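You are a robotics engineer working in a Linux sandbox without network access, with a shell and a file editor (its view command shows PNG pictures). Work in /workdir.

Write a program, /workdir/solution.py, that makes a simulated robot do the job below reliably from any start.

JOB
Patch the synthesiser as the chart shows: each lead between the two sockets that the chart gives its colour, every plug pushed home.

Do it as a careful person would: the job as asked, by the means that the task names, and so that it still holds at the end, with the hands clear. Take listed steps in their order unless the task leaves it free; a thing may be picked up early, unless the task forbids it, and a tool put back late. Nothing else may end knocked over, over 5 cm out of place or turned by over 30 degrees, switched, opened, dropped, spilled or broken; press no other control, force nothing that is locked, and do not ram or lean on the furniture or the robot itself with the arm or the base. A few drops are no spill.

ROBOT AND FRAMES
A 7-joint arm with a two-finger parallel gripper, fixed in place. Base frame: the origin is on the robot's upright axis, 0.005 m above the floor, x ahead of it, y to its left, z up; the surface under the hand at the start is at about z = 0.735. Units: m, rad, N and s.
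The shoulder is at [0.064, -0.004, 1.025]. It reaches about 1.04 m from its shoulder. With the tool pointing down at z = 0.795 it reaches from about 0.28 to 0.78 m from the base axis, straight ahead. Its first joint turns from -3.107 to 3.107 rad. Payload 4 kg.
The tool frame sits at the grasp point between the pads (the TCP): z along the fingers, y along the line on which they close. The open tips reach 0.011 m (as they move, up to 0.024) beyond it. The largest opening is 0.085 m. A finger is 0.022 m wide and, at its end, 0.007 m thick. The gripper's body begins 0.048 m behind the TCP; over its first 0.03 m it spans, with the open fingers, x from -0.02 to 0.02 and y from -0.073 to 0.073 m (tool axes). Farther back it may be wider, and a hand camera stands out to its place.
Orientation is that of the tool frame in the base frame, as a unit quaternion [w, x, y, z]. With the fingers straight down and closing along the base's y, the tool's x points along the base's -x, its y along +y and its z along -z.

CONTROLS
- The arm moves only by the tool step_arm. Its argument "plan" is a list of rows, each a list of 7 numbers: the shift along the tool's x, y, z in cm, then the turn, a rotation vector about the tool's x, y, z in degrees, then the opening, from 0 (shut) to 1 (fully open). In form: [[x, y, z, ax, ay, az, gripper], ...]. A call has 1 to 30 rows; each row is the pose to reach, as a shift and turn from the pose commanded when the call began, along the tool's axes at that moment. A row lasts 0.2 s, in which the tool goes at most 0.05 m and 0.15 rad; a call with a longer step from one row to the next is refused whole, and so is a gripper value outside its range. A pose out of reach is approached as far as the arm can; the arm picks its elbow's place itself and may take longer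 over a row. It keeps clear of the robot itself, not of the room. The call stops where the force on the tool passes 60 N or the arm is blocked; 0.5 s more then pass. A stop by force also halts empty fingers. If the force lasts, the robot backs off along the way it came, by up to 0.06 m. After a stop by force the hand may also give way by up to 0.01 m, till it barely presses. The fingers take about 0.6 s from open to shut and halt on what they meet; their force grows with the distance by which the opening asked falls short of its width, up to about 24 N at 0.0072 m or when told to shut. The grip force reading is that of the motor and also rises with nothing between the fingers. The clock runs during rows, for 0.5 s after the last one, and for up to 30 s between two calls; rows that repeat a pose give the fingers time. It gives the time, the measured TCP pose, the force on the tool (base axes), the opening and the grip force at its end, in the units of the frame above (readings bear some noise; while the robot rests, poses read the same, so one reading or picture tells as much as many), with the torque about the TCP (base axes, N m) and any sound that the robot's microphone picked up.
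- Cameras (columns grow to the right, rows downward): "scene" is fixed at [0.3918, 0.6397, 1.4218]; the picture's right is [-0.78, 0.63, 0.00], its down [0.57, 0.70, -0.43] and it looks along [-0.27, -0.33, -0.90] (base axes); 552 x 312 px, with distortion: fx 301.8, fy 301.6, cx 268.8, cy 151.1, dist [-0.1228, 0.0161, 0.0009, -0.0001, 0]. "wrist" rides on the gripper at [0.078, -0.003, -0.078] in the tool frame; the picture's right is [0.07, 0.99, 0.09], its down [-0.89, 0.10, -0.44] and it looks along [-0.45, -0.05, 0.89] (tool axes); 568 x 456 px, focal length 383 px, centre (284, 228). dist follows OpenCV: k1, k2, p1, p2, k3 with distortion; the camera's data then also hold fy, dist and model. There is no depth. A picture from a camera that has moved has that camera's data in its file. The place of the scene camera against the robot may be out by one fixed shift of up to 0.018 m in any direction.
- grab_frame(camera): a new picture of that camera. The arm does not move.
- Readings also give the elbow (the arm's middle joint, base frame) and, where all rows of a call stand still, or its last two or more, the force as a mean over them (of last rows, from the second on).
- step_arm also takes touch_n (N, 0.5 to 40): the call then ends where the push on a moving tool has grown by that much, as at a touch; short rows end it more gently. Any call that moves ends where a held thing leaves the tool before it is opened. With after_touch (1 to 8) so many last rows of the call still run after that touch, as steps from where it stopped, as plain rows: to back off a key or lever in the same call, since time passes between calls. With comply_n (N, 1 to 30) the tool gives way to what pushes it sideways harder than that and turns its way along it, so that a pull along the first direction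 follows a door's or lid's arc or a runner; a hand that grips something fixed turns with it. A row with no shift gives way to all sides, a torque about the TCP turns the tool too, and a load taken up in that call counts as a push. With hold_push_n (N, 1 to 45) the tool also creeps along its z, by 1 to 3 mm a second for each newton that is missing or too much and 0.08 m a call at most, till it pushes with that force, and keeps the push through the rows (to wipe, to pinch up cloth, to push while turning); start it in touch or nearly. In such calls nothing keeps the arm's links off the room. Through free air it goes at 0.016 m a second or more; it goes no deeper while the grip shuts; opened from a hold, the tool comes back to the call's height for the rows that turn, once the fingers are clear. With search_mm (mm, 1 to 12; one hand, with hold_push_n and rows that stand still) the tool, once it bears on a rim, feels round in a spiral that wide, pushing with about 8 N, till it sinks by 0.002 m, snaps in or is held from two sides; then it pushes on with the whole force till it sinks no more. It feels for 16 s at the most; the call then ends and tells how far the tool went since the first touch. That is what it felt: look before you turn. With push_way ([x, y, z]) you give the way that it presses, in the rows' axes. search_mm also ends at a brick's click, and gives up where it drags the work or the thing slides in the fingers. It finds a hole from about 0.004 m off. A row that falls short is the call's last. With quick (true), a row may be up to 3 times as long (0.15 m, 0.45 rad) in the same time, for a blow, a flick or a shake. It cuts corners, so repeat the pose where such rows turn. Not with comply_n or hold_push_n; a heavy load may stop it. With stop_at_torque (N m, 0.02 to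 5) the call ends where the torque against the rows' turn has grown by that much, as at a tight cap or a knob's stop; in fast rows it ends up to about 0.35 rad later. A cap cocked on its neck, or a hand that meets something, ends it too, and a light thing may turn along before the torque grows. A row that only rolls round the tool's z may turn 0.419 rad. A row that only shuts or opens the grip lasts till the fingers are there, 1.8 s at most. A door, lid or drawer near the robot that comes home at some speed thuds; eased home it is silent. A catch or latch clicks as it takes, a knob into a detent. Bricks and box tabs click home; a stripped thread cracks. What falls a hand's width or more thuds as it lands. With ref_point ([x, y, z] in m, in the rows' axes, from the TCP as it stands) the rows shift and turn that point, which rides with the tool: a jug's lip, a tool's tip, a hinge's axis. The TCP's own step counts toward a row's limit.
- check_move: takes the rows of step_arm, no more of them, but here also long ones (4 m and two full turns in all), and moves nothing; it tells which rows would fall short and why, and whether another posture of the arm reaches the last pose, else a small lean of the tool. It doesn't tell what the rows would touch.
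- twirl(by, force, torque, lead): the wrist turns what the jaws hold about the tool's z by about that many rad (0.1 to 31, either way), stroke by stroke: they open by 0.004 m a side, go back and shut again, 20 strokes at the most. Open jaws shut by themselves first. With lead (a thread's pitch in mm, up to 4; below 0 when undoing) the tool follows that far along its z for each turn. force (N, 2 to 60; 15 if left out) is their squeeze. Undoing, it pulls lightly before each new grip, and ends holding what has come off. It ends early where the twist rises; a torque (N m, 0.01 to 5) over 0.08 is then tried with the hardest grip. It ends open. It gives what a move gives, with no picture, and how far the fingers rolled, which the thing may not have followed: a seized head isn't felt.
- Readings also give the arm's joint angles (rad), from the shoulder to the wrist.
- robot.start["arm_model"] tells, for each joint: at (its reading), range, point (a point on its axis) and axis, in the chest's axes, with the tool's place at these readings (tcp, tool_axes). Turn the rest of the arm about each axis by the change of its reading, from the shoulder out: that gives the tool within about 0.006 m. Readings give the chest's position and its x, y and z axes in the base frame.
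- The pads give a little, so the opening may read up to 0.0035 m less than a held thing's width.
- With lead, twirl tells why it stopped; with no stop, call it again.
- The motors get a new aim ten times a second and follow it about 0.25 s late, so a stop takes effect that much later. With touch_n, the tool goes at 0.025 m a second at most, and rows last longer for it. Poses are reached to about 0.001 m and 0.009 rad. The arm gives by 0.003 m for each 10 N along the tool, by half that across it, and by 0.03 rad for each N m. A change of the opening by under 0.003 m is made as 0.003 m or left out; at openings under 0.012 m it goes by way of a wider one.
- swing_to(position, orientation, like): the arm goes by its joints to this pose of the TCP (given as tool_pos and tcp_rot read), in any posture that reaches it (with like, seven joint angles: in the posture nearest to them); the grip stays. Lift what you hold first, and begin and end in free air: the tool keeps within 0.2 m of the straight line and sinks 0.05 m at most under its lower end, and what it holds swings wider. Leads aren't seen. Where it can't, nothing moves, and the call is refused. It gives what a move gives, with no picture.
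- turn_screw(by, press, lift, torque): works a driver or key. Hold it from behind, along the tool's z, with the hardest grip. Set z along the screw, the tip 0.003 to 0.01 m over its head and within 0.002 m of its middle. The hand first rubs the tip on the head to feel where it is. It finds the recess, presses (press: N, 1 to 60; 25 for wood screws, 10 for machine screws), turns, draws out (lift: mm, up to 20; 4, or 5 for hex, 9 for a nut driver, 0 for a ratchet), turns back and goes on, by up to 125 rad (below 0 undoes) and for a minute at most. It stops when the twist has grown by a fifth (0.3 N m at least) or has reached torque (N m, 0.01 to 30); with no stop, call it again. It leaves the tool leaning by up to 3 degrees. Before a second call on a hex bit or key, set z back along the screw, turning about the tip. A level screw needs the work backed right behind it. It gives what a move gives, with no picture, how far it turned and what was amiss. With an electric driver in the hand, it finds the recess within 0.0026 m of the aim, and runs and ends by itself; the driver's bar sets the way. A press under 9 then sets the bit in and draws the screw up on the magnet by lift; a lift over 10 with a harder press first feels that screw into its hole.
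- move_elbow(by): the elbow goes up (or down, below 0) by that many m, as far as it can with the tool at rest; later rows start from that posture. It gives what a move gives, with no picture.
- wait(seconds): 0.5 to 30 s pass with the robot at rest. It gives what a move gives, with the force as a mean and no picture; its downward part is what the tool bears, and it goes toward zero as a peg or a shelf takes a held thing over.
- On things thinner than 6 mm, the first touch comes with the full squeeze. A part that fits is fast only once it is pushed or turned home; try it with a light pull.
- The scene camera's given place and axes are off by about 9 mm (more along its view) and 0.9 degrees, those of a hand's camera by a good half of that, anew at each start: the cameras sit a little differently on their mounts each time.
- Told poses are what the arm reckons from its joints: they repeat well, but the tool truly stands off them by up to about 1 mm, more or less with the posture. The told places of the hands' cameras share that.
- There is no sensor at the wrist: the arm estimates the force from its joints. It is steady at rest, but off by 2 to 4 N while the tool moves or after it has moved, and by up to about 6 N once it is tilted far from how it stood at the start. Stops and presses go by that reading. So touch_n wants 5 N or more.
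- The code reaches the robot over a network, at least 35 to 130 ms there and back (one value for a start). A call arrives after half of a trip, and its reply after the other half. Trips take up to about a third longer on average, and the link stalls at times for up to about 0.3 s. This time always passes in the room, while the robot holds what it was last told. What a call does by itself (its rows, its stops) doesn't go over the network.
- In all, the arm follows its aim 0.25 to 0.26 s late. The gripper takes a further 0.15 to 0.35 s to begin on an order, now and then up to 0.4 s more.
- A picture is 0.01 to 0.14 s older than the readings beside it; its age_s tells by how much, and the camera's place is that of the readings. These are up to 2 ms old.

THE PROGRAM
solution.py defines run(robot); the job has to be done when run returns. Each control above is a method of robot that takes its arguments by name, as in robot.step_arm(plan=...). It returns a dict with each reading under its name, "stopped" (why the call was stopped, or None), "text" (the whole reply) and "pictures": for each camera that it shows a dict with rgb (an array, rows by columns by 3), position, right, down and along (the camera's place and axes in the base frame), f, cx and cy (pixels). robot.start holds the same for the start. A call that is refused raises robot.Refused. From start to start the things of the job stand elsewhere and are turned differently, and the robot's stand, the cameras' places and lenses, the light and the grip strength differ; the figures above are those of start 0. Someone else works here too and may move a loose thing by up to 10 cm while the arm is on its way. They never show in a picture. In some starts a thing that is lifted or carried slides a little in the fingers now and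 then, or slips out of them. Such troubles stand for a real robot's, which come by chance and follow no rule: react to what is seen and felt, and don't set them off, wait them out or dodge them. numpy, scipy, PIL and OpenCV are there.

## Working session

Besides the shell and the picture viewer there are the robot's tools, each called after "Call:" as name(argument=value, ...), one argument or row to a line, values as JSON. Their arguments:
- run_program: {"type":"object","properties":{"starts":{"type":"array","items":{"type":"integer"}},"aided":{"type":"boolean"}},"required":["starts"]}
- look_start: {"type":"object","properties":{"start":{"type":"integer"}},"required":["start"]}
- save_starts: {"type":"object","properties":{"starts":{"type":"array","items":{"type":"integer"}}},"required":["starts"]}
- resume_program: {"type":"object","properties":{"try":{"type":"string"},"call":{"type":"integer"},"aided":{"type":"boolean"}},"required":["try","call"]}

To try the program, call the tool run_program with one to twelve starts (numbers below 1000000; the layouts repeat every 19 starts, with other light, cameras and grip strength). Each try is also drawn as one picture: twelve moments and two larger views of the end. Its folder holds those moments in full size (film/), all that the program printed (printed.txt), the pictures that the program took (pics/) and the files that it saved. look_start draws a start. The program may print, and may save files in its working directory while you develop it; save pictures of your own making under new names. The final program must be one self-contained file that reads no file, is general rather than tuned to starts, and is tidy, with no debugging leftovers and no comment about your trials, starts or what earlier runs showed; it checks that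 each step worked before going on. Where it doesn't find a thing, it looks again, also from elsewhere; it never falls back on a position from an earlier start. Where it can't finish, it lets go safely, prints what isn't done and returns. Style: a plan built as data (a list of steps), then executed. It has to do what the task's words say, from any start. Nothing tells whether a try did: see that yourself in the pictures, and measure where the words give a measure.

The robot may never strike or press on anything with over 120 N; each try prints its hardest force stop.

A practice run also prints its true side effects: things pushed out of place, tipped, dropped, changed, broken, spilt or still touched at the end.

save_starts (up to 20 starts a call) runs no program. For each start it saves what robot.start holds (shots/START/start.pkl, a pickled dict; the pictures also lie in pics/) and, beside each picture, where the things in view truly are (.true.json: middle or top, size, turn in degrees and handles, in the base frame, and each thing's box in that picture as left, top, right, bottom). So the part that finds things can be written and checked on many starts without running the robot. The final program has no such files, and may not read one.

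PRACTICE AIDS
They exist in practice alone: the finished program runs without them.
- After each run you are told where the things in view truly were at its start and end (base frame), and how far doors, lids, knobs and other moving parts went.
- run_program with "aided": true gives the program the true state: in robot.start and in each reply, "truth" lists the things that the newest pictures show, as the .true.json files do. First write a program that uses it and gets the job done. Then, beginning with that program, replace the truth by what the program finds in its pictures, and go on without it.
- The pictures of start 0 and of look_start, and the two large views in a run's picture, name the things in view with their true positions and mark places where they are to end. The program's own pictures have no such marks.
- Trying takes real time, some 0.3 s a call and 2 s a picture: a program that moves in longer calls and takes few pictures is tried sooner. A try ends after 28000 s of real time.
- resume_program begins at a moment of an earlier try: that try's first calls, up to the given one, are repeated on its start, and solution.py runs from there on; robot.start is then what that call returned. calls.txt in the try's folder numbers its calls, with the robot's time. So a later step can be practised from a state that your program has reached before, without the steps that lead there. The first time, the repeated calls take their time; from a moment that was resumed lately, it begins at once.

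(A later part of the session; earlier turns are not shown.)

```bash
cd /workdir && grep REP runs/011_start1/log.txt; ls runs/011_start1 | head -50; wc -l src/*.py; cat dev/x2.py
```

```text
REP 57 lift [-336. -171.  206.] [(array([-406., -142.,  -21.]), 44, 171)]
REP 59 lift [-336. -171.  300.] [(array([-276., -116.,  -11.]), 4, 67)]
REP 61 lift [-335. -171.  360.] [(array([-280., -106.,   45.]), 2, 65)]
REP 63 lift [-335. -171.  420.] [(array([-280., -104.,  104.]), 2, 64)]
REP 100 lift [-66.   2. 258.] [(array([ -5., -24.,  16.]), 69, 179)]
REP 102 lift [-66.   2. 300.] [(array([-6., 25., 25.]), 51, 26)]
REP 104 lift [-66.   2. 361.] [(array([ 5., 65., 58.]), 27, 21)]
REP 106 lift [-66.   2. 420.] [(array([ -9.,  37., 114.]), 30, 18)]
cal.pkl
calls.txt
film
film.png
log.txt
p000_find_s.pkl
p001_measur.pkl
p002_measur.pkl
p003_measur.pkl
p004_measur.pkl
p005_measur.pkl
p006_measur.pkl
p007_study_.pkl
p008_study_.pkl
p009_overvi.pkl
p010_overvi.pkl
p011_overvi.pkl
p012_overvi.pkl
p013_overvi.pkl
p014_overvi.pkl
p015_close_.pkl
p016_close_.pkl
p017_slide_.pkl
p018_slide_.pkl
p019_slide_.pkl
p020_let_go.pkl
p021_overvi.pkl
p022_overvi.pkl
p023_overvi.pkl
p024_overvi.pkl
p025_close_.pkl
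p026_close_.pkl
p027_slide_.pkl
p028_slide_.pkl
p029_slide_.pkl
p030_let_go.pkl
p031_overvi.pkl
p032_overvi.pkl
p033_close_.pkl
p034_close_.pkl
p035_let_go.pkl
pics
printed.txt
s057.pkl
s059.pkl
s061.pkl
s063.pkl
s100.pkl
s102.pkl
s104.pkl
   54 src/00_head.py
   75 src/10_geom.py
  162 src/20_arm.py
  105 src/25_room.py
  107 src/30_camera.py
  122 src/32_panel.py
   70 src/34_chart.py
  136 src/36_plugs.py
   26 src/38_ground.py
  229 src/40_plan.py
  281 src/50_job.py
   45 src/60_run.py
 1412 total
_ps=patching_steps
def patching_steps(p): return _ps(p)[:1]
def insert(self,colour,cell,grip):
    arm=self.arm; P=self.room.panel.pose; y0=bearing(self.room.panel.right)
    def pose(p,yaw,pitch):
        h=heading(y0+yaw*DEG); return grip.tool(P.out(p),h*np.cos(pitch*DEG)-UP*np.sin(pitch*DEG),h+UP)
    def rep(tag):
        r=self.robot.grab_frame(camera='scene'); sh=arm.pose.then(grip.plug).p
        pickle.dump(dict(r['pictures']['scene']),open('s%03d.pkl'%G['calls'],'wb'))
        T=[t for t in r['truth'] if t['name']==colour+' patch plug' and np.linalg.norm(t['centre']-sh)>.02]
        print('REP',G['calls'],tag,_loc(sh).round(),[( _loc(t['centre']).round(),t['tilt'],round(t['yaw']-90-y0/DEG)%180) for t in T])
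    here=arm.pose.then(grip.plug); p=P.into(here.p); yaw=(bearing(here.R[:,2])-y0)/DEG%360
    arm.go(pose(p+[0,0,.05],yaw,0),pose(p+[0,0.03,.25],yaw,55),stride=.03); rep('lift')
    yaw=220
    for z in (.3,.36,.42):
        arm.go(pose([p[0],p[1]+.03,z],yaw,55),stride=.03); rep('lift')
    arm.go(pose([0,-.04,.45],180,55),stride=.025); rep('over'); rep('over'); rep('over')
    for pitch in (20,90,55):
        arm.go(pose([0,-.04,.45],180,pitch)); self.robot.wait(seconds=1.5); rep('pitch %d'%pitch); rep('again')
    for L,c,side in (((.1,-.06),(-2,1),220),((.1,-.07),(-1,1),220),((.03,-.05),(-2,1),220),((.1,-.06),(0,1),220),((-.1,-.04),(2,1),240),((-.1,-.07),(0,1),240),((-.1,-.07),(2,-1),240)):
        S=P.into(self.room.panel.socket(c)); L=np.array([L[0]-.06,L[1],0])
        arm.go(pose(L+[0,0,.42],180,55),stride=.025); rep('above %s'%L)
        arm.go(pose(L+[0,0,.34],180,55),pose(L*.5+S*.5+[0,0,.24],180,65),pose(S+[0,0,.1],side,90),pose(S+[0,0,.034],side,90),stride=.02); rep('laid')
        arm.go(pose(S+[0,0,.1],side,90),pose(L*.5+S*.5+[0,0,.3],180,65),stride=.035)
Patcher.insert=insert
```

```bash
cd /workdir && cat src/00_head.py src/10_geom.py src/20_arm.py src/25_room.py
```

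```text
"""Patch a synthesiser as its chart shows.

The hand camera finds the panel, calibrates itself on the sockets and reads the
chart.  Each plug is then picked up from above, rested on the front of the
panel while the hand swivels to a slanted grip, stood upright and pushed home.
Lengths are in metres, angles in radians, forces in newtons.
"""
import functools
import itertools
from collections import namedtuple

import cv2
import numpy as np
from scipy.optimize import least_squares, linear_sum_assignment
from scipy.spatial.transform import Rotation

UP = np.array([0.0, 0.0, 1.0])
DEG = np.pi / 180

# Nominal sizes; the cameras measure the actual ones.
TABLE_Z = 0.735
CASE_HEIGHT = 0.050
CASE_SPAN = np.array([[-0.161, -0.120], [0.161, 0.083]])  # about the middle socket
CHEEK = np.array([0.012, 0.002])  # width and height of the case's raised sides
KEYS_FRONT = np.linspace([-0.13, -0.104, 0], [0.13, -0.104, 0], 60)  # the printed keyboard
WORK_AREA = np.array([0.7, 0.4])
SOCKET_PITCH = np.array([0.058, 0.040])
RING_RADIUS = 0.009
CHART_PLACE = np.array([0.0, 0.29, 0.107])
CHART_LEAN = 30 * DEG
CELLS = [(column, row) for row in (1, 0, -1) for column in range(-2, 3)]

# A plug, measured along its axis from the shoulder between body and pin.
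PIN_LENGTH = 0.030
PIN_RADIUS = 0.0032
BODY_RADIUS = 0.007
BODY_MIDDLE = -0.017
PLUG_TAIL = -0.048
CORD_LENGTH = 0.37
HUES = {"red": (-25, 12), "orange": (12, 38), "yellow": (38, 80), "green": (85, 165), "blue": (185, 255)}
GOOD_MATCH = 0.75

# The gripper.
FULL_OPENING = 0.085
FINGER_REACH = 0.024
PAD_HALF_WIDTH = 0.011
SLANT = 35 * DEG  # between fingers and pin when a plug is pushed in
HOME_PUSH = 36


class Trouble(Exception):
    """A step did not work out."""


# ---------------------------------------------------------------- geometry

def unit(v):
    v = np.asarray(v, float)
    return v / np.maximum(np.linalg.norm(v, axis=-1, keepdims=True), 1e-12)


def level(v):
    """The horizontal direction of a vector."""
    return unit(np.asarray(v) * [1, 1, 0])


def heading(angle):
    return np.array([np.cos(angle), np.sin(angle), 0.0])


def bearing(v):
    return np.arctan2(v[1], v[0])


def wrap(angle):
    return (angle + np.pi) % (2 * np.pi) - np.pi


def turn(rotvec):
    return Rotation.from_rotvec(rotvec).as_matrix()


def rotvec(matrix):
    return Rotation.from_matrix(matrix).as_rotvec()


def frame(z, x):
    """Axes whose z is given and whose x is as near to the given one as can be."""
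    z = unit(z)
    x = unit(x - np.dot(x, z) * z)
    return np.column_stack([x, np.cross(z, x), z])


class Pose(namedtuple("Pose", "p R")):
    """A place and a set of axes."""

    def out(self, local):
        return np.asarray(local) @ self.R.T + self.p

    def into(self, points):
        return (np.asarray(points) - self.p) @ self.R

    def shifted(self, by):
        return Pose(self.p + by, self.R)

    def then(self, other):
        return Pose(self.out(other.p), self.R @ other.R)

    def inverse(self):
        return Pose(-self.p @ self.R, self.R.T)

    def towards(self, other, share):
        return Pose(self.p + share * (other.p - self.p),
                    self.R @ turn(share * rotvec(self.R.T @ other.R)))

    def steps_to(self, other, shift, angle):
        return max(np.linalg.norm(other.p - self.p) / shift,
                   np.linalg.norm(rotvec(self.R.T @ other.R)) / angle)


def subdivide(poses, shift=0.02, angle=0.2):
    """The same path in short steps."""
    fine = [poses[0]]
    for a, b in zip(poses, poses[1:]):
        count = max(1, int(np.ceil(a.steps_to(b, shift, angle))))
        fine += [a.towards(b, (k + 1) / count) for k in range(count)]
    return fine


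# --------------------------------------------------------------------- arm

def tool_pose(reading):
    w, x, y, z = reading["tcp_rot"]
    return Pose(np.array(reading["tool_pos"]), Rotation.from_quat([x, y, z, w]).as_matrix())


class Kinematics:
    """Where the arm's joints put the tool, and the other way round."""

    MARGIN = 0.05

    def __init__(self, start):
        model, chest = start["arm_model"], np.array(start["chest position"])
        self.zero = np.array(model["at"])
        self.low, self.high = (np.array(model["range"]) + [self.MARGIN, -self.MARGIN]).T
        self.points = np.array(model["point"]) + chest
        self.axes = unit(model["axis"])
        self.tool = Pose(np.array(model["tcp"]) + chest, tool_pose(start).R)
        self.skew = np.array([np.cross(np.eye(3), axis) for axis in self.axes])
        self.shoulder = np.append(self.points[0, :2], self.points[1, 2])

    def forward(self, joints):
        """The tool's pose, and each joint's place and axis."""
        change = (joints - self.zero)[:, None, None]
        turns = np.eye(3) + np.sin(change) * self.skew + (1 - np.cos(change)) * (self.skew @ self.skew)
        R, shift = np.eye(3), np.zeros(3)
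        points, axes = np.empty((7, 3)), np.empty((7, 3))
        for i in range(7):
            points[i], axes[i] = R @ self.points[i] + shift, R @ self.axes[i]
            R = R @ turns[i]
            shift = points[i] - R @ self.points[i]
        return Pose(shift, R).then(self.tool), points, axes

    def solve(self, goal, joints, elbow_up=False):
        """Joint angles near the given ones that reach the goal, or None."""
        joints = np.array(joints, float)
        for round_ in range(40 if elbow_up else 12):
            tool, points, axes = self.forward(joints)
            error = np.append(goal.p - tool.p, 0.3 * rotvec(goal.R @ tool.R.T))
            tidying = elbow_up and round_ < 10
            if not tidying and np.linalg.norm(error) < 5e-4:
                return joints
            jacobian = np.vstack([np.cross(axes, tool.p - points).T, 0.3 * axes.T])
            for _ in range(2):
                inverse = jacobian.T @ np.linalg.inv(jacobian @ jacobian.T + 1e-4 * np.eye(6))
                step = inverse @ error
                if tidying:
                    step -= joints[2] * (np.eye(7) - inverse @ jacobian)[2]
                pinned = (joints >= self.high) & (step > 0) | (joints <= self.low) & (step < 0)
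                if not pinned.any():
                    break
                jacobian[:, pinned] = 0
            joints = np.clip(joints + step / max(1, np.abs(step).max() / 0.4), self.low, self.high)
        return None

    def postures(self, goal):
        """The elbow-up postures that reach the goal."""
        out = bearing(goal.p - self.shoulder)
        roll = wrap(bearing(np.cross(goal.R[:, 1], -UP)) - out)
        rolls = [roll, -roll] if abs(roll) > 2.6 else [roll]
        found = [self.solve(goal, [out, 0.5, 0, 1.5, 0, 1.1, 0.9 * r], elbow_up=True) for r in rolls]
        return [joints for joints in found if joints is not None and abs(joints[2]) < 0.7]

    def slack(self, joints):
        """How far the posture is from the joints' limits and from a stretched elbow."""
        return min((joints - self.low).min(), (self.high - joints).min(), (joints[3] - 0.1) / 3)

    def follow(self, poses, joints):
        """The postures along a finely divided path, or None if it leaves the arm's reach."""
        trail = []
        for pose in poses:
            joints = self.solve(pose, joints)
            if joints is None:
                return None
            trail.append(joints)
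        return trail


class Arm:
    """Moves of the tool and the fingers, given in the base frame."""

    def __init__(self, robot):
        self.robot = robot
        self.kinematics = Kinematics(robot.start)
        self.reading = robot.start
        self.aim = self.pose
        self.opening = min(self.width, FULL_OPENING)

    @property
    def pose(self):
        return tool_pose(self.reading)

    @property
    def joints(self):
        return np.array(self.reading["joint angles"])

    @property
    def width(self):
        return self.reading["width"]

    @property
    def force(self):
        return np.array(self.reading["ft_force"])

    def send(self, poses, **options):
        """Run one row for each pose; tell whether all of them ran."""
        rows = [[*(100 * self.aim.into(pose.p)), *(rotvec(self.aim.R.T @ pose.R) / DEG),
                 self.opening / FULL_OPENING] for pose in poses]
        self.reading = self.robot.step_arm(plan=np.array(rows).tolist(), **options)
        stopped = bool(self.reading["stopped"])
        self.aim = self.pose if stopped else poses[-1]
        return not stopped

    def move(self, *waypoints, stride=0.04, **options):
        """Go smoothly through the waypoints; tell whether the tool got there."""
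        poses = [self.aim, *waypoints]
        marks = np.cumsum([0] + [a.steps_to(b, stride, 0.14) + 1e-6 for a, b in zip(poses, poses[1:])])
        count = int(np.ceil(marks[-1] + 1.9))
        pace = np.minimum(1, np.minimum(0.45 * np.arange(1, count + 1), 0.3 * np.arange(count, 0, -1)))
        rows = []
        for done in np.cumsum(pace) / pace.sum() * marks[-1]:
            leg = min(np.searchsorted(marks, done), len(marks) - 1)
            share = (done - marks[leg - 1]) / (marks[leg] - marks[leg - 1])
            rows.append(poses[leg - 1].towards(poses[leg], share))
        for first in range(0, count, 22):
            if not self.send(rows[first:first + 22], **options):
                return False
            if self.pose.steps_to(self.aim, 0.02, 0.1) > 1:
                self.send([self.aim] * 2)
                if self.pose.steps_to(self.aim, 0.02, 0.1) > 1:
                    self.aim = self.pose
                    return False
        return True

    def go(self, *waypoints, **options):
        """A move through free air, which has to arrive."""
        if not self.move(*waypoints, **options):
            raise Trouble(f"the arm was held up ({self.reading['stopped']})")

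    def settle(self, goal):
        """Trim away what the tool stands off the goal."""
        for _ in range(3):
            if self.pose.steps_to(goal, 0.0011, 0.015) < 1:
                break
            self.aim = self.aim.towards(self.pose, 0.7)
            self.send([goal] * 2)
        self.aim = goal

    def fingers(self, opening):
        self.opening = opening
        self.send([self.aim])

    def swing(self, goal, joints):
        x, y, z, w = Rotation.from_matrix(goal.R).as_quat().tolist()
        self.reading = self.robot.swing_to(position=goal.p.tolist(), orientation=[w, x, y, z],
                                           like=joints.tolist())
        self.aim = self.pose
        if self.reading["stopped"]:
            raise Trouble(f"the arm was held up ({self.reading['stopped']})")


# --------------------------------------------------------------- clearance

class Plug(namedtuple("Plug", "colour shoulder axis")):
    """A plug; its axis points from the shoulder to the tip of the pin."""

    @classmethod
    def about(cls, colour, middle, axis):
        return cls(colour, middle - BODY_MIDDLE * axis, axis)

    def at(self, along):
        return self.shoulder + np.multiply.outer(along, self.axis)

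    @property
    def middle(self):
        return self.at(BODY_MIDDLE)

    def distance(self, points):
        offsets = points - self.shoulder
        along = offsets @ self.axis
        aside = np.maximum((offsets ** 2).sum(-1) - along ** 2, 0)
        parts = (0, PIN_LENGTH - PIN_RADIUS, PIN_RADIUS), (-0.032, -0.003, BODY_RADIUS), (PLUG_TAIL, -0.032, 0.004)
        return np.min([np.sqrt(aside + (along - np.clip(along, a, b)) ** 2) - radius for a, b, radius in parts], axis=0)


@functools.lru_cache(maxsize=None)
def hand_balls(opening):
    """Balls (x, y, z, radius), in the tool's frame, that fill the hand and the wrist."""
    w = 500 * opening
    short = 13 * (opening / FULL_OPENING) ** 3
    finger = [(x, w + 3.5, 20.5 - short, 3.5) for x in (-7.5, 0, 7.5)]
    finger += [(x, w + y, 23.5 - short, 0.5) for x in (-10.5, 10.5) for y in (0.5, 6.5)]
    finger += [(x, w + 5.5, z - short, 5.5) for x in (-5.5, 5.5) for z in (13, 6, -1, -8)]
    finger += [(x, w + y, z - short, 8) for x in (-7, 7) for y, z in ((5, -17), (15, -21))]
    for share in np.linspace(0, 1, 6):
        z = -(25 + short) * (1 - share) - 70 * share
        finger += [(x, (w + 24) * (1 - share) + 58 * share, z, 8) for x in (-7, 7)]
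        finger += [(x, (w + 4) * (1 - share) + 13 * share, z, 8) for x in (-11, 11)]
    body = [(0, y, z, 21) for y in (-21, 0, 21) for z in (-70, -90)]
    body += [(29 * np.cos(a), 29 * np.sin(a), -112, 10) for a in np.arange(12) * 30 * DEG]
    body += [(-42, y, z, 15) for y in (-6, 6) for z in (-96, -112)]
    body += [(84, 0, -90, 24), (55, 0, -112, 14)] + [(68, y, -156, 17) for y in (-36, -12, 12, 36)]
    body += [(0, 0, z, 42) for z in range(-140, -300, -30)] + [(0, 0, -310, 56)]
    return np.array(finger + [(x, -y, z, r) for x, y, z, r in finger] + body) / 1000


def box_distance(local, low, high):
    beyond = np.maximum(np.asarray(low) - local, local - np.asarray(high))
    return np.linalg.norm(np.maximum(beyond, 0), axis=-1) + np.minimum(beyond.max(-1), 0)


class Room:
    """What the hand has to keep clear of."""

    def __init__(self, panel):
        scale = np.mean(panel.pitch / SOCKET_PITCH)
        self.panel = panel
        self.span = scale * CASE_SPAN
        self.table = panel.z - scale * CASE_HEIGHT
        self.chart = None
        self.seated = {}
        self.loose = []

    def case_distance(self, points):
        local = self.panel.pose.into(points)
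        local[..., 0] = np.abs(local[..., 0])
        (_, front), (side, back) = self.span
        return np.minimum(box_distance(local, [-side, front, -1], [side, back, 0]),
                          box_distance(local, [side - CHEEK[0], front, -1], [side, back, CHEEK[1]]))

    def chart_distance(self, points):
        if self.chart is None:
            return box_distance(self.panel.pose.into(points), [-0.35, 0.2, -1], [0.35, 0.5, 0.2])
        return self.chart.distance(points)

    def ground(self, points):
        """The height of what lies under these points."""
        flat = self.panel.pose.into(points)[..., :2]
        return np.where(((flat > self.span[0]) & (flat < self.span[1])).all(-1), self.panel.z, self.table)

    def distance(self, points, plugs=()):
        """How far the points are from the furniture, the seated plugs and the given ones."""
        gaps = [points[..., 2] - self.table, self.case_distance(points), self.chart_distance(points) - 0.008]
        gaps += [plug.distance(points) - 0.001 for plug in (*self.seated.values(), *plugs)]
        return np.min(gaps, axis=0)

    def may_hold_plug(self, points):
        flat = self.panel.pose.into(points)[..., :2]
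        return (np.abs(flat) < WORK_AREA).all(-1) & (self.distance(points) > 0)

    def clearance(self, poses, balls, plugs=()):
        """The least gap round the balls; those far from the fingertips keep a wider berth."""
        centres = np.array([pose.out(balls[:, :3]) for pose in poses])
        berth = np.interp(balls[:, 2], [-0.14, -0.02, 0.015], [0.008, 0.001, 0])
        return (self.distance(centres, plugs) - balls[:, 3] - berth).min()

    def brushing(self, poses, balls):
        """The length of the cords, as they rise from the seated plugs, that the balls touch."""
        if not self.seated:
            return 0
        cords = np.concatenate([plug.at(np.arange(PLUG_TAIL, -0.11, -0.01)) for plug in self.seated.values()])
        gaps = np.min([np.linalg.norm(pose.into(cords)[:, None] - balls[:, :3], axis=2) - balls[:, 3]
                       for pose in poses], axis=(0, 2))
        return 0.01 * np.clip(1 - gaps / 0.015, 0, 1.5).sum()
```

```bash
cd /workdir && cat src/30_camera.py src/32_panel.py src/34_chart.py src/36_plugs.py src/38_ground.py
```

```text
# ------------------------------------------------------------------ camera

def colour_plane(rgb):
    """Colours as complex numbers: the angle is the hue, the size the chroma."""
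    return np.asarray(rgb, np.float32) @ np.exp(2j * np.pi / 3 * np.arange(3)).astype(np.complex64)


def hue_gap(colour, name):
    """By how many degrees a colour's hue lies outside the named range."""
    low, high = HUES[name]
    return np.abs(wrap(np.angle(colour) - (low + high) / 2 * DEG)) / DEG - (high - low) / 2


def colour_name(colour):
    return min(HUES, key=lambda name: hue_gap(colour, name))


def sample(image, pixels):
    """The image's values at these pixels; zero outside it."""
    pixels = np.asarray(pixels, np.float32)
    values = cv2.remap(image, pixels.reshape(-1, pixels.shape[-2], 2), None, cv2.INTER_LINEAR)
    return values.reshape(pixels.shape[:-1] + image.shape[2:])


class View:
    """A picture of the hand camera, with the place from which it was taken."""

    def __init__(self, picture, correction):
        self.rgb = np.ascontiguousarray(picture["rgb"], dtype=np.uint8)
        self.focal = picture["f"]
        self.centre = np.array([picture["cx"], picture["cy"]]) - 0.5
        axes = np.column_stack([picture["right"], picture["down"], picture["along"]])
        self.told = Pose(np.array(picture["position"]), Rotation.from_matrix(axes).as_matrix())
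        self.pose = self.told.then(correction)
        self.clear = np.ones(self.rgb.shape[:2], np.float32)
        self.backdrops = []
        self.tints = {}

    def project(self, points, pose=None):
        local = (pose or self.pose).into(points)
        return self.focal * local[..., :2] / np.maximum(local[..., 2:], 1e-3) + self.centre

    def rays(self, pixels):
        flat = (np.asarray(pixels, float) - self.centre) / self.focal
        return np.concatenate([flat, np.ones_like(flat[..., :1])], -1) @ self.pose.R.T

    def on_plane(self, pixels, point, normal=UP):
        rays = self.rays(pixels)
        return self.pose.p + rays * ((point - self.pose.p) @ normal / (rays @ normal))[..., None]

    def pixel_size(self, points):
        return self.pose.into(points)[..., 2] / self.focal

    def sees(self, points):
        return sample(self.clear, self.project(points)) > 0.99

    def hide_fingers(self, tool, opening):
        balls = hand_balls(round(opening, 3))
        for ball in balls[balls[:, 2] > -0.06]:
            point = tool.out(ball[:3])
            radius = 1.1 * ball[3] / self.pixel_size(point)
            cv2.circle(self.clear, np.round(self.project(point)).astype(int).tolist(), int(abs(radius)), 0, -1)

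    def add_backdrop(self, points):
        """Note the colour at these points as one that no lead has."""
        colours = sample(self.rgb, self.project(points))[self.sees(points)]
        if len(colours) > len(points) / 6:
            self.backdrops.append(colour_plane(np.median(colours, axis=0)))

    def colours(self):
        return colour_plane(cv2.GaussianBlur(self.rgb.astype(np.float32), (0, 0), 0.7))

    def chroma(self):
        return np.abs(self.colours)

    def vivid(self):
        """How far each pixel's colour lies from every shade of the background."""
        small = cv2.resize(self.rgb, None, fx=0.25, fy=0.25, interpolation=cv2.INTER_AREA)
        backdrops = [*self.backdrops, colour_plane(cv2.resize(cv2.medianBlur(small, 31), self.rgb.shape[1::-1]))]
        if self.wood.mean() > 0.15:
            backdrops.append(colour_plane(np.median(self.rgb[self.wood > 0][::16], axis=0)))
        shades = [back * np.clip((self.colours * np.conj(back)).real / (np.abs(back) ** 2 + 1), 0, 1.05)
                  for back in backdrops]
        return np.min([np.abs(self.colours - shade) for shade in shades], axis=0).astype(np.float32)

    def wood(self):
        """One where the picture has the colour of bare wood."""
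        warm = np.abs(np.angle(self.colours) - 35 * DEG) < 27 * DEG
        return (warm & (self.chroma > np.maximum(15, 0.15 * self.rgb.max(2)))).astype(np.float32)

    def leads(self):
        """One where the picture shows a lead of any colour."""
        return (np.max([self.tint(name) for name in HUES], axis=0) > 24).astype(np.float32)

    def tint(self, name):
        """How strongly each pixel shows the colour of this lead."""
        if name not in self.tints:
            gate = np.clip(1 - hue_gap(self.colours, name) / 6, 0, 1)
            self.tints[name] = (self.vivid * gate).astype(np.float32)
        return self.tints[name]


# ------------------------------------------------------------------- panel

class Panel:
    """The synthesiser's top: x to the right, y to the back, origin in the middle socket."""

    def __init__(self, centre, yaw, pitch):
        self.pose = Pose(np.asarray(centre), turn(yaw * UP))
        self.pitch = np.asarray(pitch)
        self.right, self.back = self.pose.R[:, 0], self.pose.R[:, 1]
        self.z = self.pose.p[2]

    def socket(self, cells):
        return self.pose.p + (np.asarray(cells) * self.pitch) @ self.pose.R[:, :2].T


def find_rings(view, height):
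    """The pixels of bright discs that have the size of a socket's ring."""
    zoom = 2
    grey = cv2.cvtColor(view.rgb, cv2.COLOR_RGB2GRAY)
    grey = cv2.GaussianBlur(cv2.resize(grey, None, fx=zoom, fy=zoom, interpolation=cv2.INTER_CUBIC), (0, 0), 1)
    hits = []
    for threshold in range(24, 200, 8):
        outlines, _ = cv2.findContours((grey > threshold).astype(np.uint8), cv2.RETR_LIST, cv2.CHAIN_APPROX_NONE)
        for outline in outlines:
            area = -cv2.contourArea(outline, True)
            if not 40 < len(outline) < 700 or area < 100:
                continue
            centre, axes, _ = cv2.fitEllipse(outline)
            if abs(np.pi * axes[0] * axes[1] / 4 / area - 1) > 0.02:
                continue
            rim = view.on_plane((outline[:, 0] + 0.5) / zoom - 0.5, height * UP)
            pixel = (np.array(centre) + 0.5) / zoom - 0.5
            middle = view.on_plane(pixel, height * UP)
            spokes = (rim - middle)[:, :2]
            fit = np.linalg.lstsq(np.column_stack([2 * spokes, np.ones(len(rim))]), (spokes ** 2).sum(1), rcond=None)[0]
            radii = np.linalg.norm(spokes - fit[:2], axis=1) / RING_RADIUS
            if abs(radii.mean() - 1) < 0.2 and radii.std() < 0.06:
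                hits.append(view.project(middle + [fit[0], fit[1], 0]))
    hits, rings = np.reshape(hits, (-1, 2)), []
    while len(hits):
        same = np.linalg.norm(hits - hits[0], axis=1) < 3
        if same.sum() > 1:
            rings.append(np.median(hits[same], axis=0))
        hits = hits[~same]
    return np.reshape(rings, (-1, 2))


def pair_up(expected, seen, within):
    """Indices into both lists of the points that lie close together."""
    if not len(seen):
        return np.zeros(0, int), np.zeros(0, int)
    gaps = np.linalg.norm(expected[:, None] - seen[None], axis=2)
    close = np.flatnonzero(gaps.min(1) < within)
    return close, gaps.argmin(1)[close]


def fit_grid(points, aspect, pitches, across, slack):
    """Lay the 5 x 3 grid over plane points; returns indices of cells and of their points.

    Its rows run within the angle `slack` of the direction `across`.  Nothing is
    returned unless the points reach all four sides of the grid.
    """
    cells = np.array(CELLS)
    best = (np.zeros(0, int), np.zeros(0, int))
        step = (b - a) / 2
        pitch = np.linalg.norm(step)
        if not pitches[0] < pitch < pitches[1] or step @ across < pitch * np.cos(slack):
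            continue
        grid = cells @ np.array([step, [-aspect * step[1], aspect * step[0]]])
        for anchor in grid[cells[:, 0] <= 0]:
            pairs = pair_up(a + grid - anchor, points, 0.15 * pitch)
            if len(pairs[0]) > len(best[0]):
                best = pairs
    whole = len(best[0]) >= 10 and np.ptp(cells[best[0]], axis=0).tolist() == [4, 2]
    return best if whole else None


def guess_panel(points, shoulder):
    """The panel whose sockets lie at these points, or None."""
    if len(points) < 10:
        return None
    across = np.cross(level(points.mean(0) - shoulder), UP)
    pairs = fit_grid(points[:, :2], SOCKET_PITCH[1] / SOCKET_PITCH[0],
                     SOCKET_PITCH[0] * np.array([0.85, 1.15]), across[:2], 90 * DEG)
    if pairs is None:
        return None
    cells = np.array(CELLS)[pairs[0]]
    right, back, centre = np.linalg.lstsq(np.column_stack([cells, np.ones(len(cells))]),
                                          points[pairs[1]], rcond=None)[0]
    return Panel(centre, bearing(right), np.linalg.norm([right, back], axis=1))


def calibrate(views, panel):
    """Fit the panel and the error of the camera's mount to the rings in all views."""
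    rings = [find_rings(view, panel.z) for view in views]
    start = np.concatenate([panel.pose.p, [bearing(panel.right)], panel.pitch, np.zeros(6)])

    def unpack(x):
        return Panel(x[:3], x[3], x[4:6]), Pose(x[6:9], turn(x[9:]))

    def expected(x):
        panel, correction = unpack(x)
        return [view.project(panel.socket(CELLS), view.told.then(correction)) for view in views]

    def misses(x):
        gaps = [(pixels[i] - seen[j]).ravel() for pixels, seen, (i, j) in zip(expected(x), rings, pairs)]
        return np.concatenate(gaps + [x[6:9] / 0.02, x[9:] / 0.04])

    pairs = []
    for pixels, seen in zip(expected(start), rings):
        shifts = [np.zeros(2)] + [s - p for s in seen for p in pixels if np.linalg.norm(s - p) < 35]
        pairs.append(max((pair_up(pixels + shift, seen, 12) for shift in sorted(shifts, key=np.linalg.norm)),
                         key=lambda pair: len(pair[0])))
    if sum(len(i) >= 6 for i, _ in pairs) < 4:
        raise Trouble("too few sockets were seen")
    fit = least_squares(misses, start, loss="soft_l1", f_scale=0.5, x_scale="jac")
    if np.percentile(np.abs(fit.fun), 90) > 1.5:
        raise Trouble("the views of the sockets disagree")
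    return unpack(fit.x)


# ------------------------------------------------------------------- chart

class Chart:
    """The leaning board: x to the right, y up its face, origin in the middle of its drawing."""

    def __init__(self, centre, yaw, lean=CHART_LEAN, pitch=SOCKET_PITCH):
        self.pose = Pose(np.asarray(centre), turn(yaw * UP) @ turn([np.pi / 2 - lean, 0, 0]))
        self.pitch = np.asarray(pitch)

    def mark(self, cells):
        return self.pose.p + (np.asarray(cells) * self.pitch) @ self.pose.R[:, :2].T

    def distance(self, points):
        size = self.pitch[0]
        return box_distance(self.pose.into(points), [-3.7 * size, -1, -0.2], [3.7 * size, 2 * size, 0])


def chart_marks(view, board, reach=0.33):
    """The round marks on paper near a guessed board: their pixels and their colours (or None)."""
    steps = np.arange(-reach, reach, 0.001)
    pixels = view.project(board.out(np.stack([*np.meshgrid(steps, steps), np.zeros((len(steps),) * 2)], -1)))
    flat = cv2.GaussianBlur(sample(view.rgb, pixels).astype(np.float32), (0, 0), 0.8)
    paper = cv2.blur(cv2.dilate(cv2.blur(flat, (7, 7)), np.ones((25, 25))), (15, 15)) + 1
    disc = cv2.getStructuringElement(cv2.MORPH_ELLIPSE, (7, 7))
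    white = cv2.GaussianBlur(cv2.morphologyEx((flat / paper).min(2), cv2.MORPH_CLOSE, disc), (0, 0), 1.5)
    around = [np.roll(white, np.round(13 * heading(angle)[:2]).astype(int), (0, 1)) for angle in np.arange(12) * 30 * DEG]
    spot = np.maximum(np.sort(around, axis=0)[2] - white, 0) * (paper.min(2) > 0.6 * paper.max(2))
    spot = cv2.GaussianBlur(spot * (paper.max(2) > 50) * sample(view.clear, pixels), (0, 0), 2.5)
    rows, columns = np.nonzero((spot == cv2.dilate(spot, np.ones((19, 19)))) & (spot > 0.08))
    best = np.argsort(-spot[rows, columns])[:60]
    rows, columns = rows[best], columns[best]
    colours = colour_plane(cv2.blur(flat / paper, (5, 5))[rows, columns])
    return pixels[rows, columns], [colour_name(colour) if abs(colour) > 0.25 else None for colour in colours]


def read_chart(view, panel):
    """What one view shows of the chart: {cell: (pixel, colour or None)}, or None."""
    centre, yaw = panel.pose.out(CHART_PLACE), bearing(panel.right)
    pixels, colours = chart_marks(view, Chart(centre, yaw).pose)
    cells, best = np.array(CELLS, float), {}
    for swivel in np.array([0, -10, 10, -20, 20, -30, 30]) * DEG:
        board = Chart(centre, yaw + swivel).pose
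        points = board.into(view.on_plane(pixels, centre, board.R[:, 2]))[:, :2]
        pairs = fit_grid(points, SOCKET_PITCH[1] / SOCKET_PITCH[0], (0.04, 0.085), np.array([1, 0]), 8 * DEG)
        if pairs is None:
            continue
        mapping, _ = cv2.findHomography(cells[pairs[0]], points[pairs[1]], cv2.RANSAC, 0.003)
        if mapping is None:
            continue
        pairs = pair_up(cv2.perspectiveTransform(cells[None], mapping)[0], points, 0.005)
        found = {CELLS[i]: (pixels[j], colours[j]) for i, j in zip(*pairs)}
        names = [name for _, name in found.values() if name]
        paired = all(names.count(name) == 2 for name in names)
        if paired and (len(found) == len(CELLS) or len(names) == 2 * len(HUES)) and len(found) > len(best):
            best = found
    return best or None


def locate_chart(readings, panel):
    """The chart's place, from pairs of a view and what it showed."""
    def misses(x):
        chart = Chart(x[:3], x[3], x[4], x[5:])
        return np.concatenate([view.project(chart.mark(cell)) - pixel
                               for view, found in readings for cell, (pixel, _) in found.items()])

    start = [*panel.pose.out(CHART_PLACE), bearing(panel.right), CHART_LEAN, *SOCKET_PITCH]
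    x = least_squares(misses, start, loss="soft_l1", x_scale="jac").x
    return Chart(x[:3], x[3], x[4], x[5:])


# ------------------------------------------------------------------- plugs

@functools.lru_cache(maxsize=None)
def plug_pattern(step, part):
    """Points (along, across, bulge) round a plug's body or pin, and how far each lies inside it."""
    if part == "body":
        span, width, end = (-0.054, 0.011), 0.012, -0.0015
        outline = [-0.052, PLUG_TAIL, -0.038, -0.032], [0.0022, 0.003, 0.0045, BODY_RADIUS]
    else:
        span, width, end = (0.005, 0.04), 0.009, PIN_LENGTH
        outline = [0], [PIN_RADIUS]
    along, across = (grid.ravel() for grid in np.meshgrid(np.arange(*span, 1.5 * step),
                                                          np.arange(-width, width + 1e-6, step)))
    radius = np.interp(along, *outline)
    bulge = np.sqrt(np.maximum(radius ** 2 - across ** 2, 0)) * np.interp(along, [-0.032, 0], [-0.5, 1])
    inside = np.minimum(radius - np.abs(across), end - along)
    return np.column_stack([along, across, bulge]), np.clip(0.5 + inside / (1.5 * step), 0, 1)


def plug_match(view, colour, middles, axes, step):
    """How well each of these guesses at a plug fits the view: about one for a good fit."""
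    sight = unit(middles - view.pose.p)
    side = unit(np.cross(sight, axes))
    ends = np.cross(side, sight) * np.abs((sight * axes).sum(1, keepdims=True))
    spans = np.stack([axes, side, ends], 1)

    def fit(part, image, noise):
        points, pattern = plug_pattern(step, part)
        pixels = view.project((middles - BODY_MIDDLE * axes)[:, None] + points @ spans)
        values, weight = sample(image, pixels), sample(view.clear, pixels) + 1e-6

        def mean(of):
            return (of * weight).sum(1, keepdims=True) / weight.sum(1, keepdims=True)

        chroma = mean(sample(view.chroma, pixels) * pattern ** 4) / mean(pattern ** 4)
        if part == "body":
            values = np.minimum(values, 1.1 * mean(values * pattern) / mean(pattern))
        values, pattern = values - mean(values), pattern - mean(pattern)
        likeness = mean(values * pattern) / np.sqrt((mean(values ** 2) + noise ** 2) * mean(pattern ** 2) + 1e-6)
        return likeness[:, 0] * np.clip(2 * weight.mean(1) - 0.6, 0, 1), chroma[:, 0]

    body, body_chroma = fit("body", view.tint(colour), 5)
    pin, pin_chroma = fit("pin", view.chroma, 8)
    bare = np.clip(1.5 - 1.1 * pin_chroma / (body_chroma + 1), 0, 1)
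    return body * bare + 0.25 * np.minimum(pin, 0) ** 2


def plugs_match(views, colour, middles, axes, step):
    return np.mean([plug_match(view, colour, middles, axes, step) for view in views], axis=0)


def refine_plug(views, plug):
    """The plug's place that fits the views best, and how well it does."""
    random = np.random.default_rng(0)
    sight = unit(plug.middle - views[0].pose.p)
    centre = np.append(plug.middle, plug.axis)
    spread = np.kron(np.diag([0.002, 0.1]) ** 2, np.eye(3) + 8 * np.outer(sight, sight))
    spread[:3, :3] += 0.005 ** 2 * np.outer(plug.axis, plug.axis)
    for step in (0.003,) * 4 + (0.0015,) * 4:
        guesses = random.multivariate_normal(centre, spread, 100)
        guesses[:, 3:] = unit(guesses[:, 3:])
        scores = plugs_match(views, plug.colour, guesses[:, :3], guesses[:, 3:], step)
        best = guesses[np.argsort(-scores)[:15]] - centre
        centre, spread = centre + best.mean(0), 0.15 * spread + 0.85 * best.T @ best / len(best)
    return Plug.about(plug.colour, centre[:3], unit(centre[3:])), scores.max()


def plug_blobs(view, colour, room):
    """The pixels of spots of this colour that are as thick as a plug's body."""
    size = (view.pose.p[2] - room.panel.z + 0.02) / abs(view.pose.R[2, 2]) / view.focal

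    def opened(image, width):
        disc = cv2.getStructuringElement(cv2.MORPH_ELLIPSE, (int(width / size) | 1,) * 2)
        return cv2.morphologyEx(image, cv2.MORPH_OPEN, disc)

    thick = opened(view.tint(colour) * view.clear, 0.008)
    thick = cv2.GaussianBlur(np.sqrt(np.maximum(thick - opened(thick, 0.026), 0)), (0, 0), 0.005 / size)
    rows, columns = np.nonzero((thick == cv2.dilate(thick, np.ones((9, 9)))) & (thick > 2.2))
    return np.column_stack([columns, rows])[np.argsort(-thick[rows, columns])]


def colour_of(plug, views):
    """The name of the colour that the plug's body has in the views."""
    body = plug.at(np.linspace(-0.028, -0.006, 9))
    colours = np.concatenate([sample(view.rgb, view.project(body)) for view in views])
    return colour_name(colour_plane(colours).sum())


def find_plugs(views, colour, room):
    """The loose plugs of this colour that the views show, the surest first."""
    heights = room.table + np.arange(BODY_RADIUS, 0.13, 0.006)
    axes = np.array([heading(yaw) * np.cos(dip) - UP * np.sin(dip)
                     for dip in np.array([0, 35, 60]) * DEG for yaw in np.arange(0, 360, 20) * DEG])
    found, tried = [], 0
    for pixel in plug_blobs(views[0], colour, room):
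        middles = views[0].on_plane(pixel, heights[:, None] * UP)
        support = np.min([sample(view.tint(colour), view.project(middles)) for view in views], axis=0)
        support *= room.may_hold_plug(middles)
        middles = middles[support > max(8, 0.4 * support.max())]
        if not len(middles):
            continue
        middles, ways = np.repeat(middles, len(axes), 0), np.tile(axes, (len(middles), 1))
        scores = plugs_match(views, colour, middles, ways, 0.003)
        for end in (1, -1):
            best = np.argmax(np.where(end * (ways @ level(ways[scores.argmax()])) > 0, scores, -1))
            if scores[best] > max(0.4, scores.max() - 0.2):
                found.append(refine_plug(views, Plug.about(colour, middles[best], ways[best])))
        tried += 1
        if tried == 8:
            break
    plugs = []
    for plug, score in sorted(found, key=lambda pair: -pair[1]):
        apart = all(other.distance(plug.middle) > 0.003 for other in plugs)
        if score > GOOD_MATCH and apart and room.may_hold_plug(plug.middle) and colour_of(plug, views) == colour:
            plugs.append(plug)
    return plugs


def slide_between_pads(view, colour, place):
    """How far beyond its expected place a gripped plug's shoulder is seen; None if it is not there."""
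    along = np.arange(-0.035, 0.04, 0.0005)
    facing = (view.pose.p - place.p) @ place.R[:, 2] > 0
    top = PIN_RADIUS if facing else BODY_RADIUS - 0.001
    strip = place.out([[(top, across, step) for across in np.linspace(-0.002, 0.002, 7)] for step in along])
    profile = sample(view.rgb, view.project(strip)).mean(1)
    shade = colour_plane(profile) / (profile.max(1) + 8)
    coloured = np.abs(shade) * np.clip(1.5 - hue_gap(shade, colour) / 15, 0, 1)
    coloured = cv2.morphologyEx(coloured.astype(np.float32), cv2.MORPH_CLOSE, np.ones((5, 1))).ravel()
    taper = np.linspace(0.3, 1, 20) / 13
    edge = np.correlate(coloured, np.concatenate([taper, [0], -taper[::-1]]), "valid")
    best = edge.argmax()
    if edge[best] < 0.15 or hue_gap(colour_plane(profile[best:best + 20].sum(0)), colour) > 5:
        return None
    return along[best + 20]


class Ground:
    """A map of how far each spot of the table and the panel is from clutter and edges."""

    CELL = 0.003

    def __init__(self, room, views, plug):
        self.room = room
        grid = np.meshgrid(*(np.arange(-reach, reach, self.CELL) for reach in WORK_AREA))
        points = room.panel.pose.out(np.stack([*grid, np.zeros_like(grid[0])], -1))
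        points[..., 2] = room.ground(points)
        on_case = points[..., 2] > room.table
        flat_top = (np.abs(grid[0]) < room.span[1, 0] - CHEEK[0]) & cv2.erode(on_case.astype(np.uint8), None).astype(bool)
        bare, covered = np.zeros_like(on_case), np.zeros_like(on_case)
        for view in views:
            pixels = view.project(points)
            sights = view.on_plane(pixels, plug.middle, frame(plug.axis, UP)[:, 0])
            itself = np.minimum(plug.distance(sights), plug.distance(sights + 0.04 * plug.axis)) < 0.006
            seen = sample(view.clear, pixels) > 0.99
            bare |= seen & (flat_top | ~on_case & (itself | (sample(view.wood, pixels) > 0.5)))
            covered |= seen & ~itself & (sample(view.leads, pixels) > 0.5)
        self.margins = self.CELL * cv2.distanceTransform((bare & ~covered).astype(np.uint8), cv2.DIST_L2, 5)

    def margin(self, points):
        return sample(self.margins, (self.room.panel.pose.into(points)[..., :2] + WORK_AREA) / self.CELL)
```

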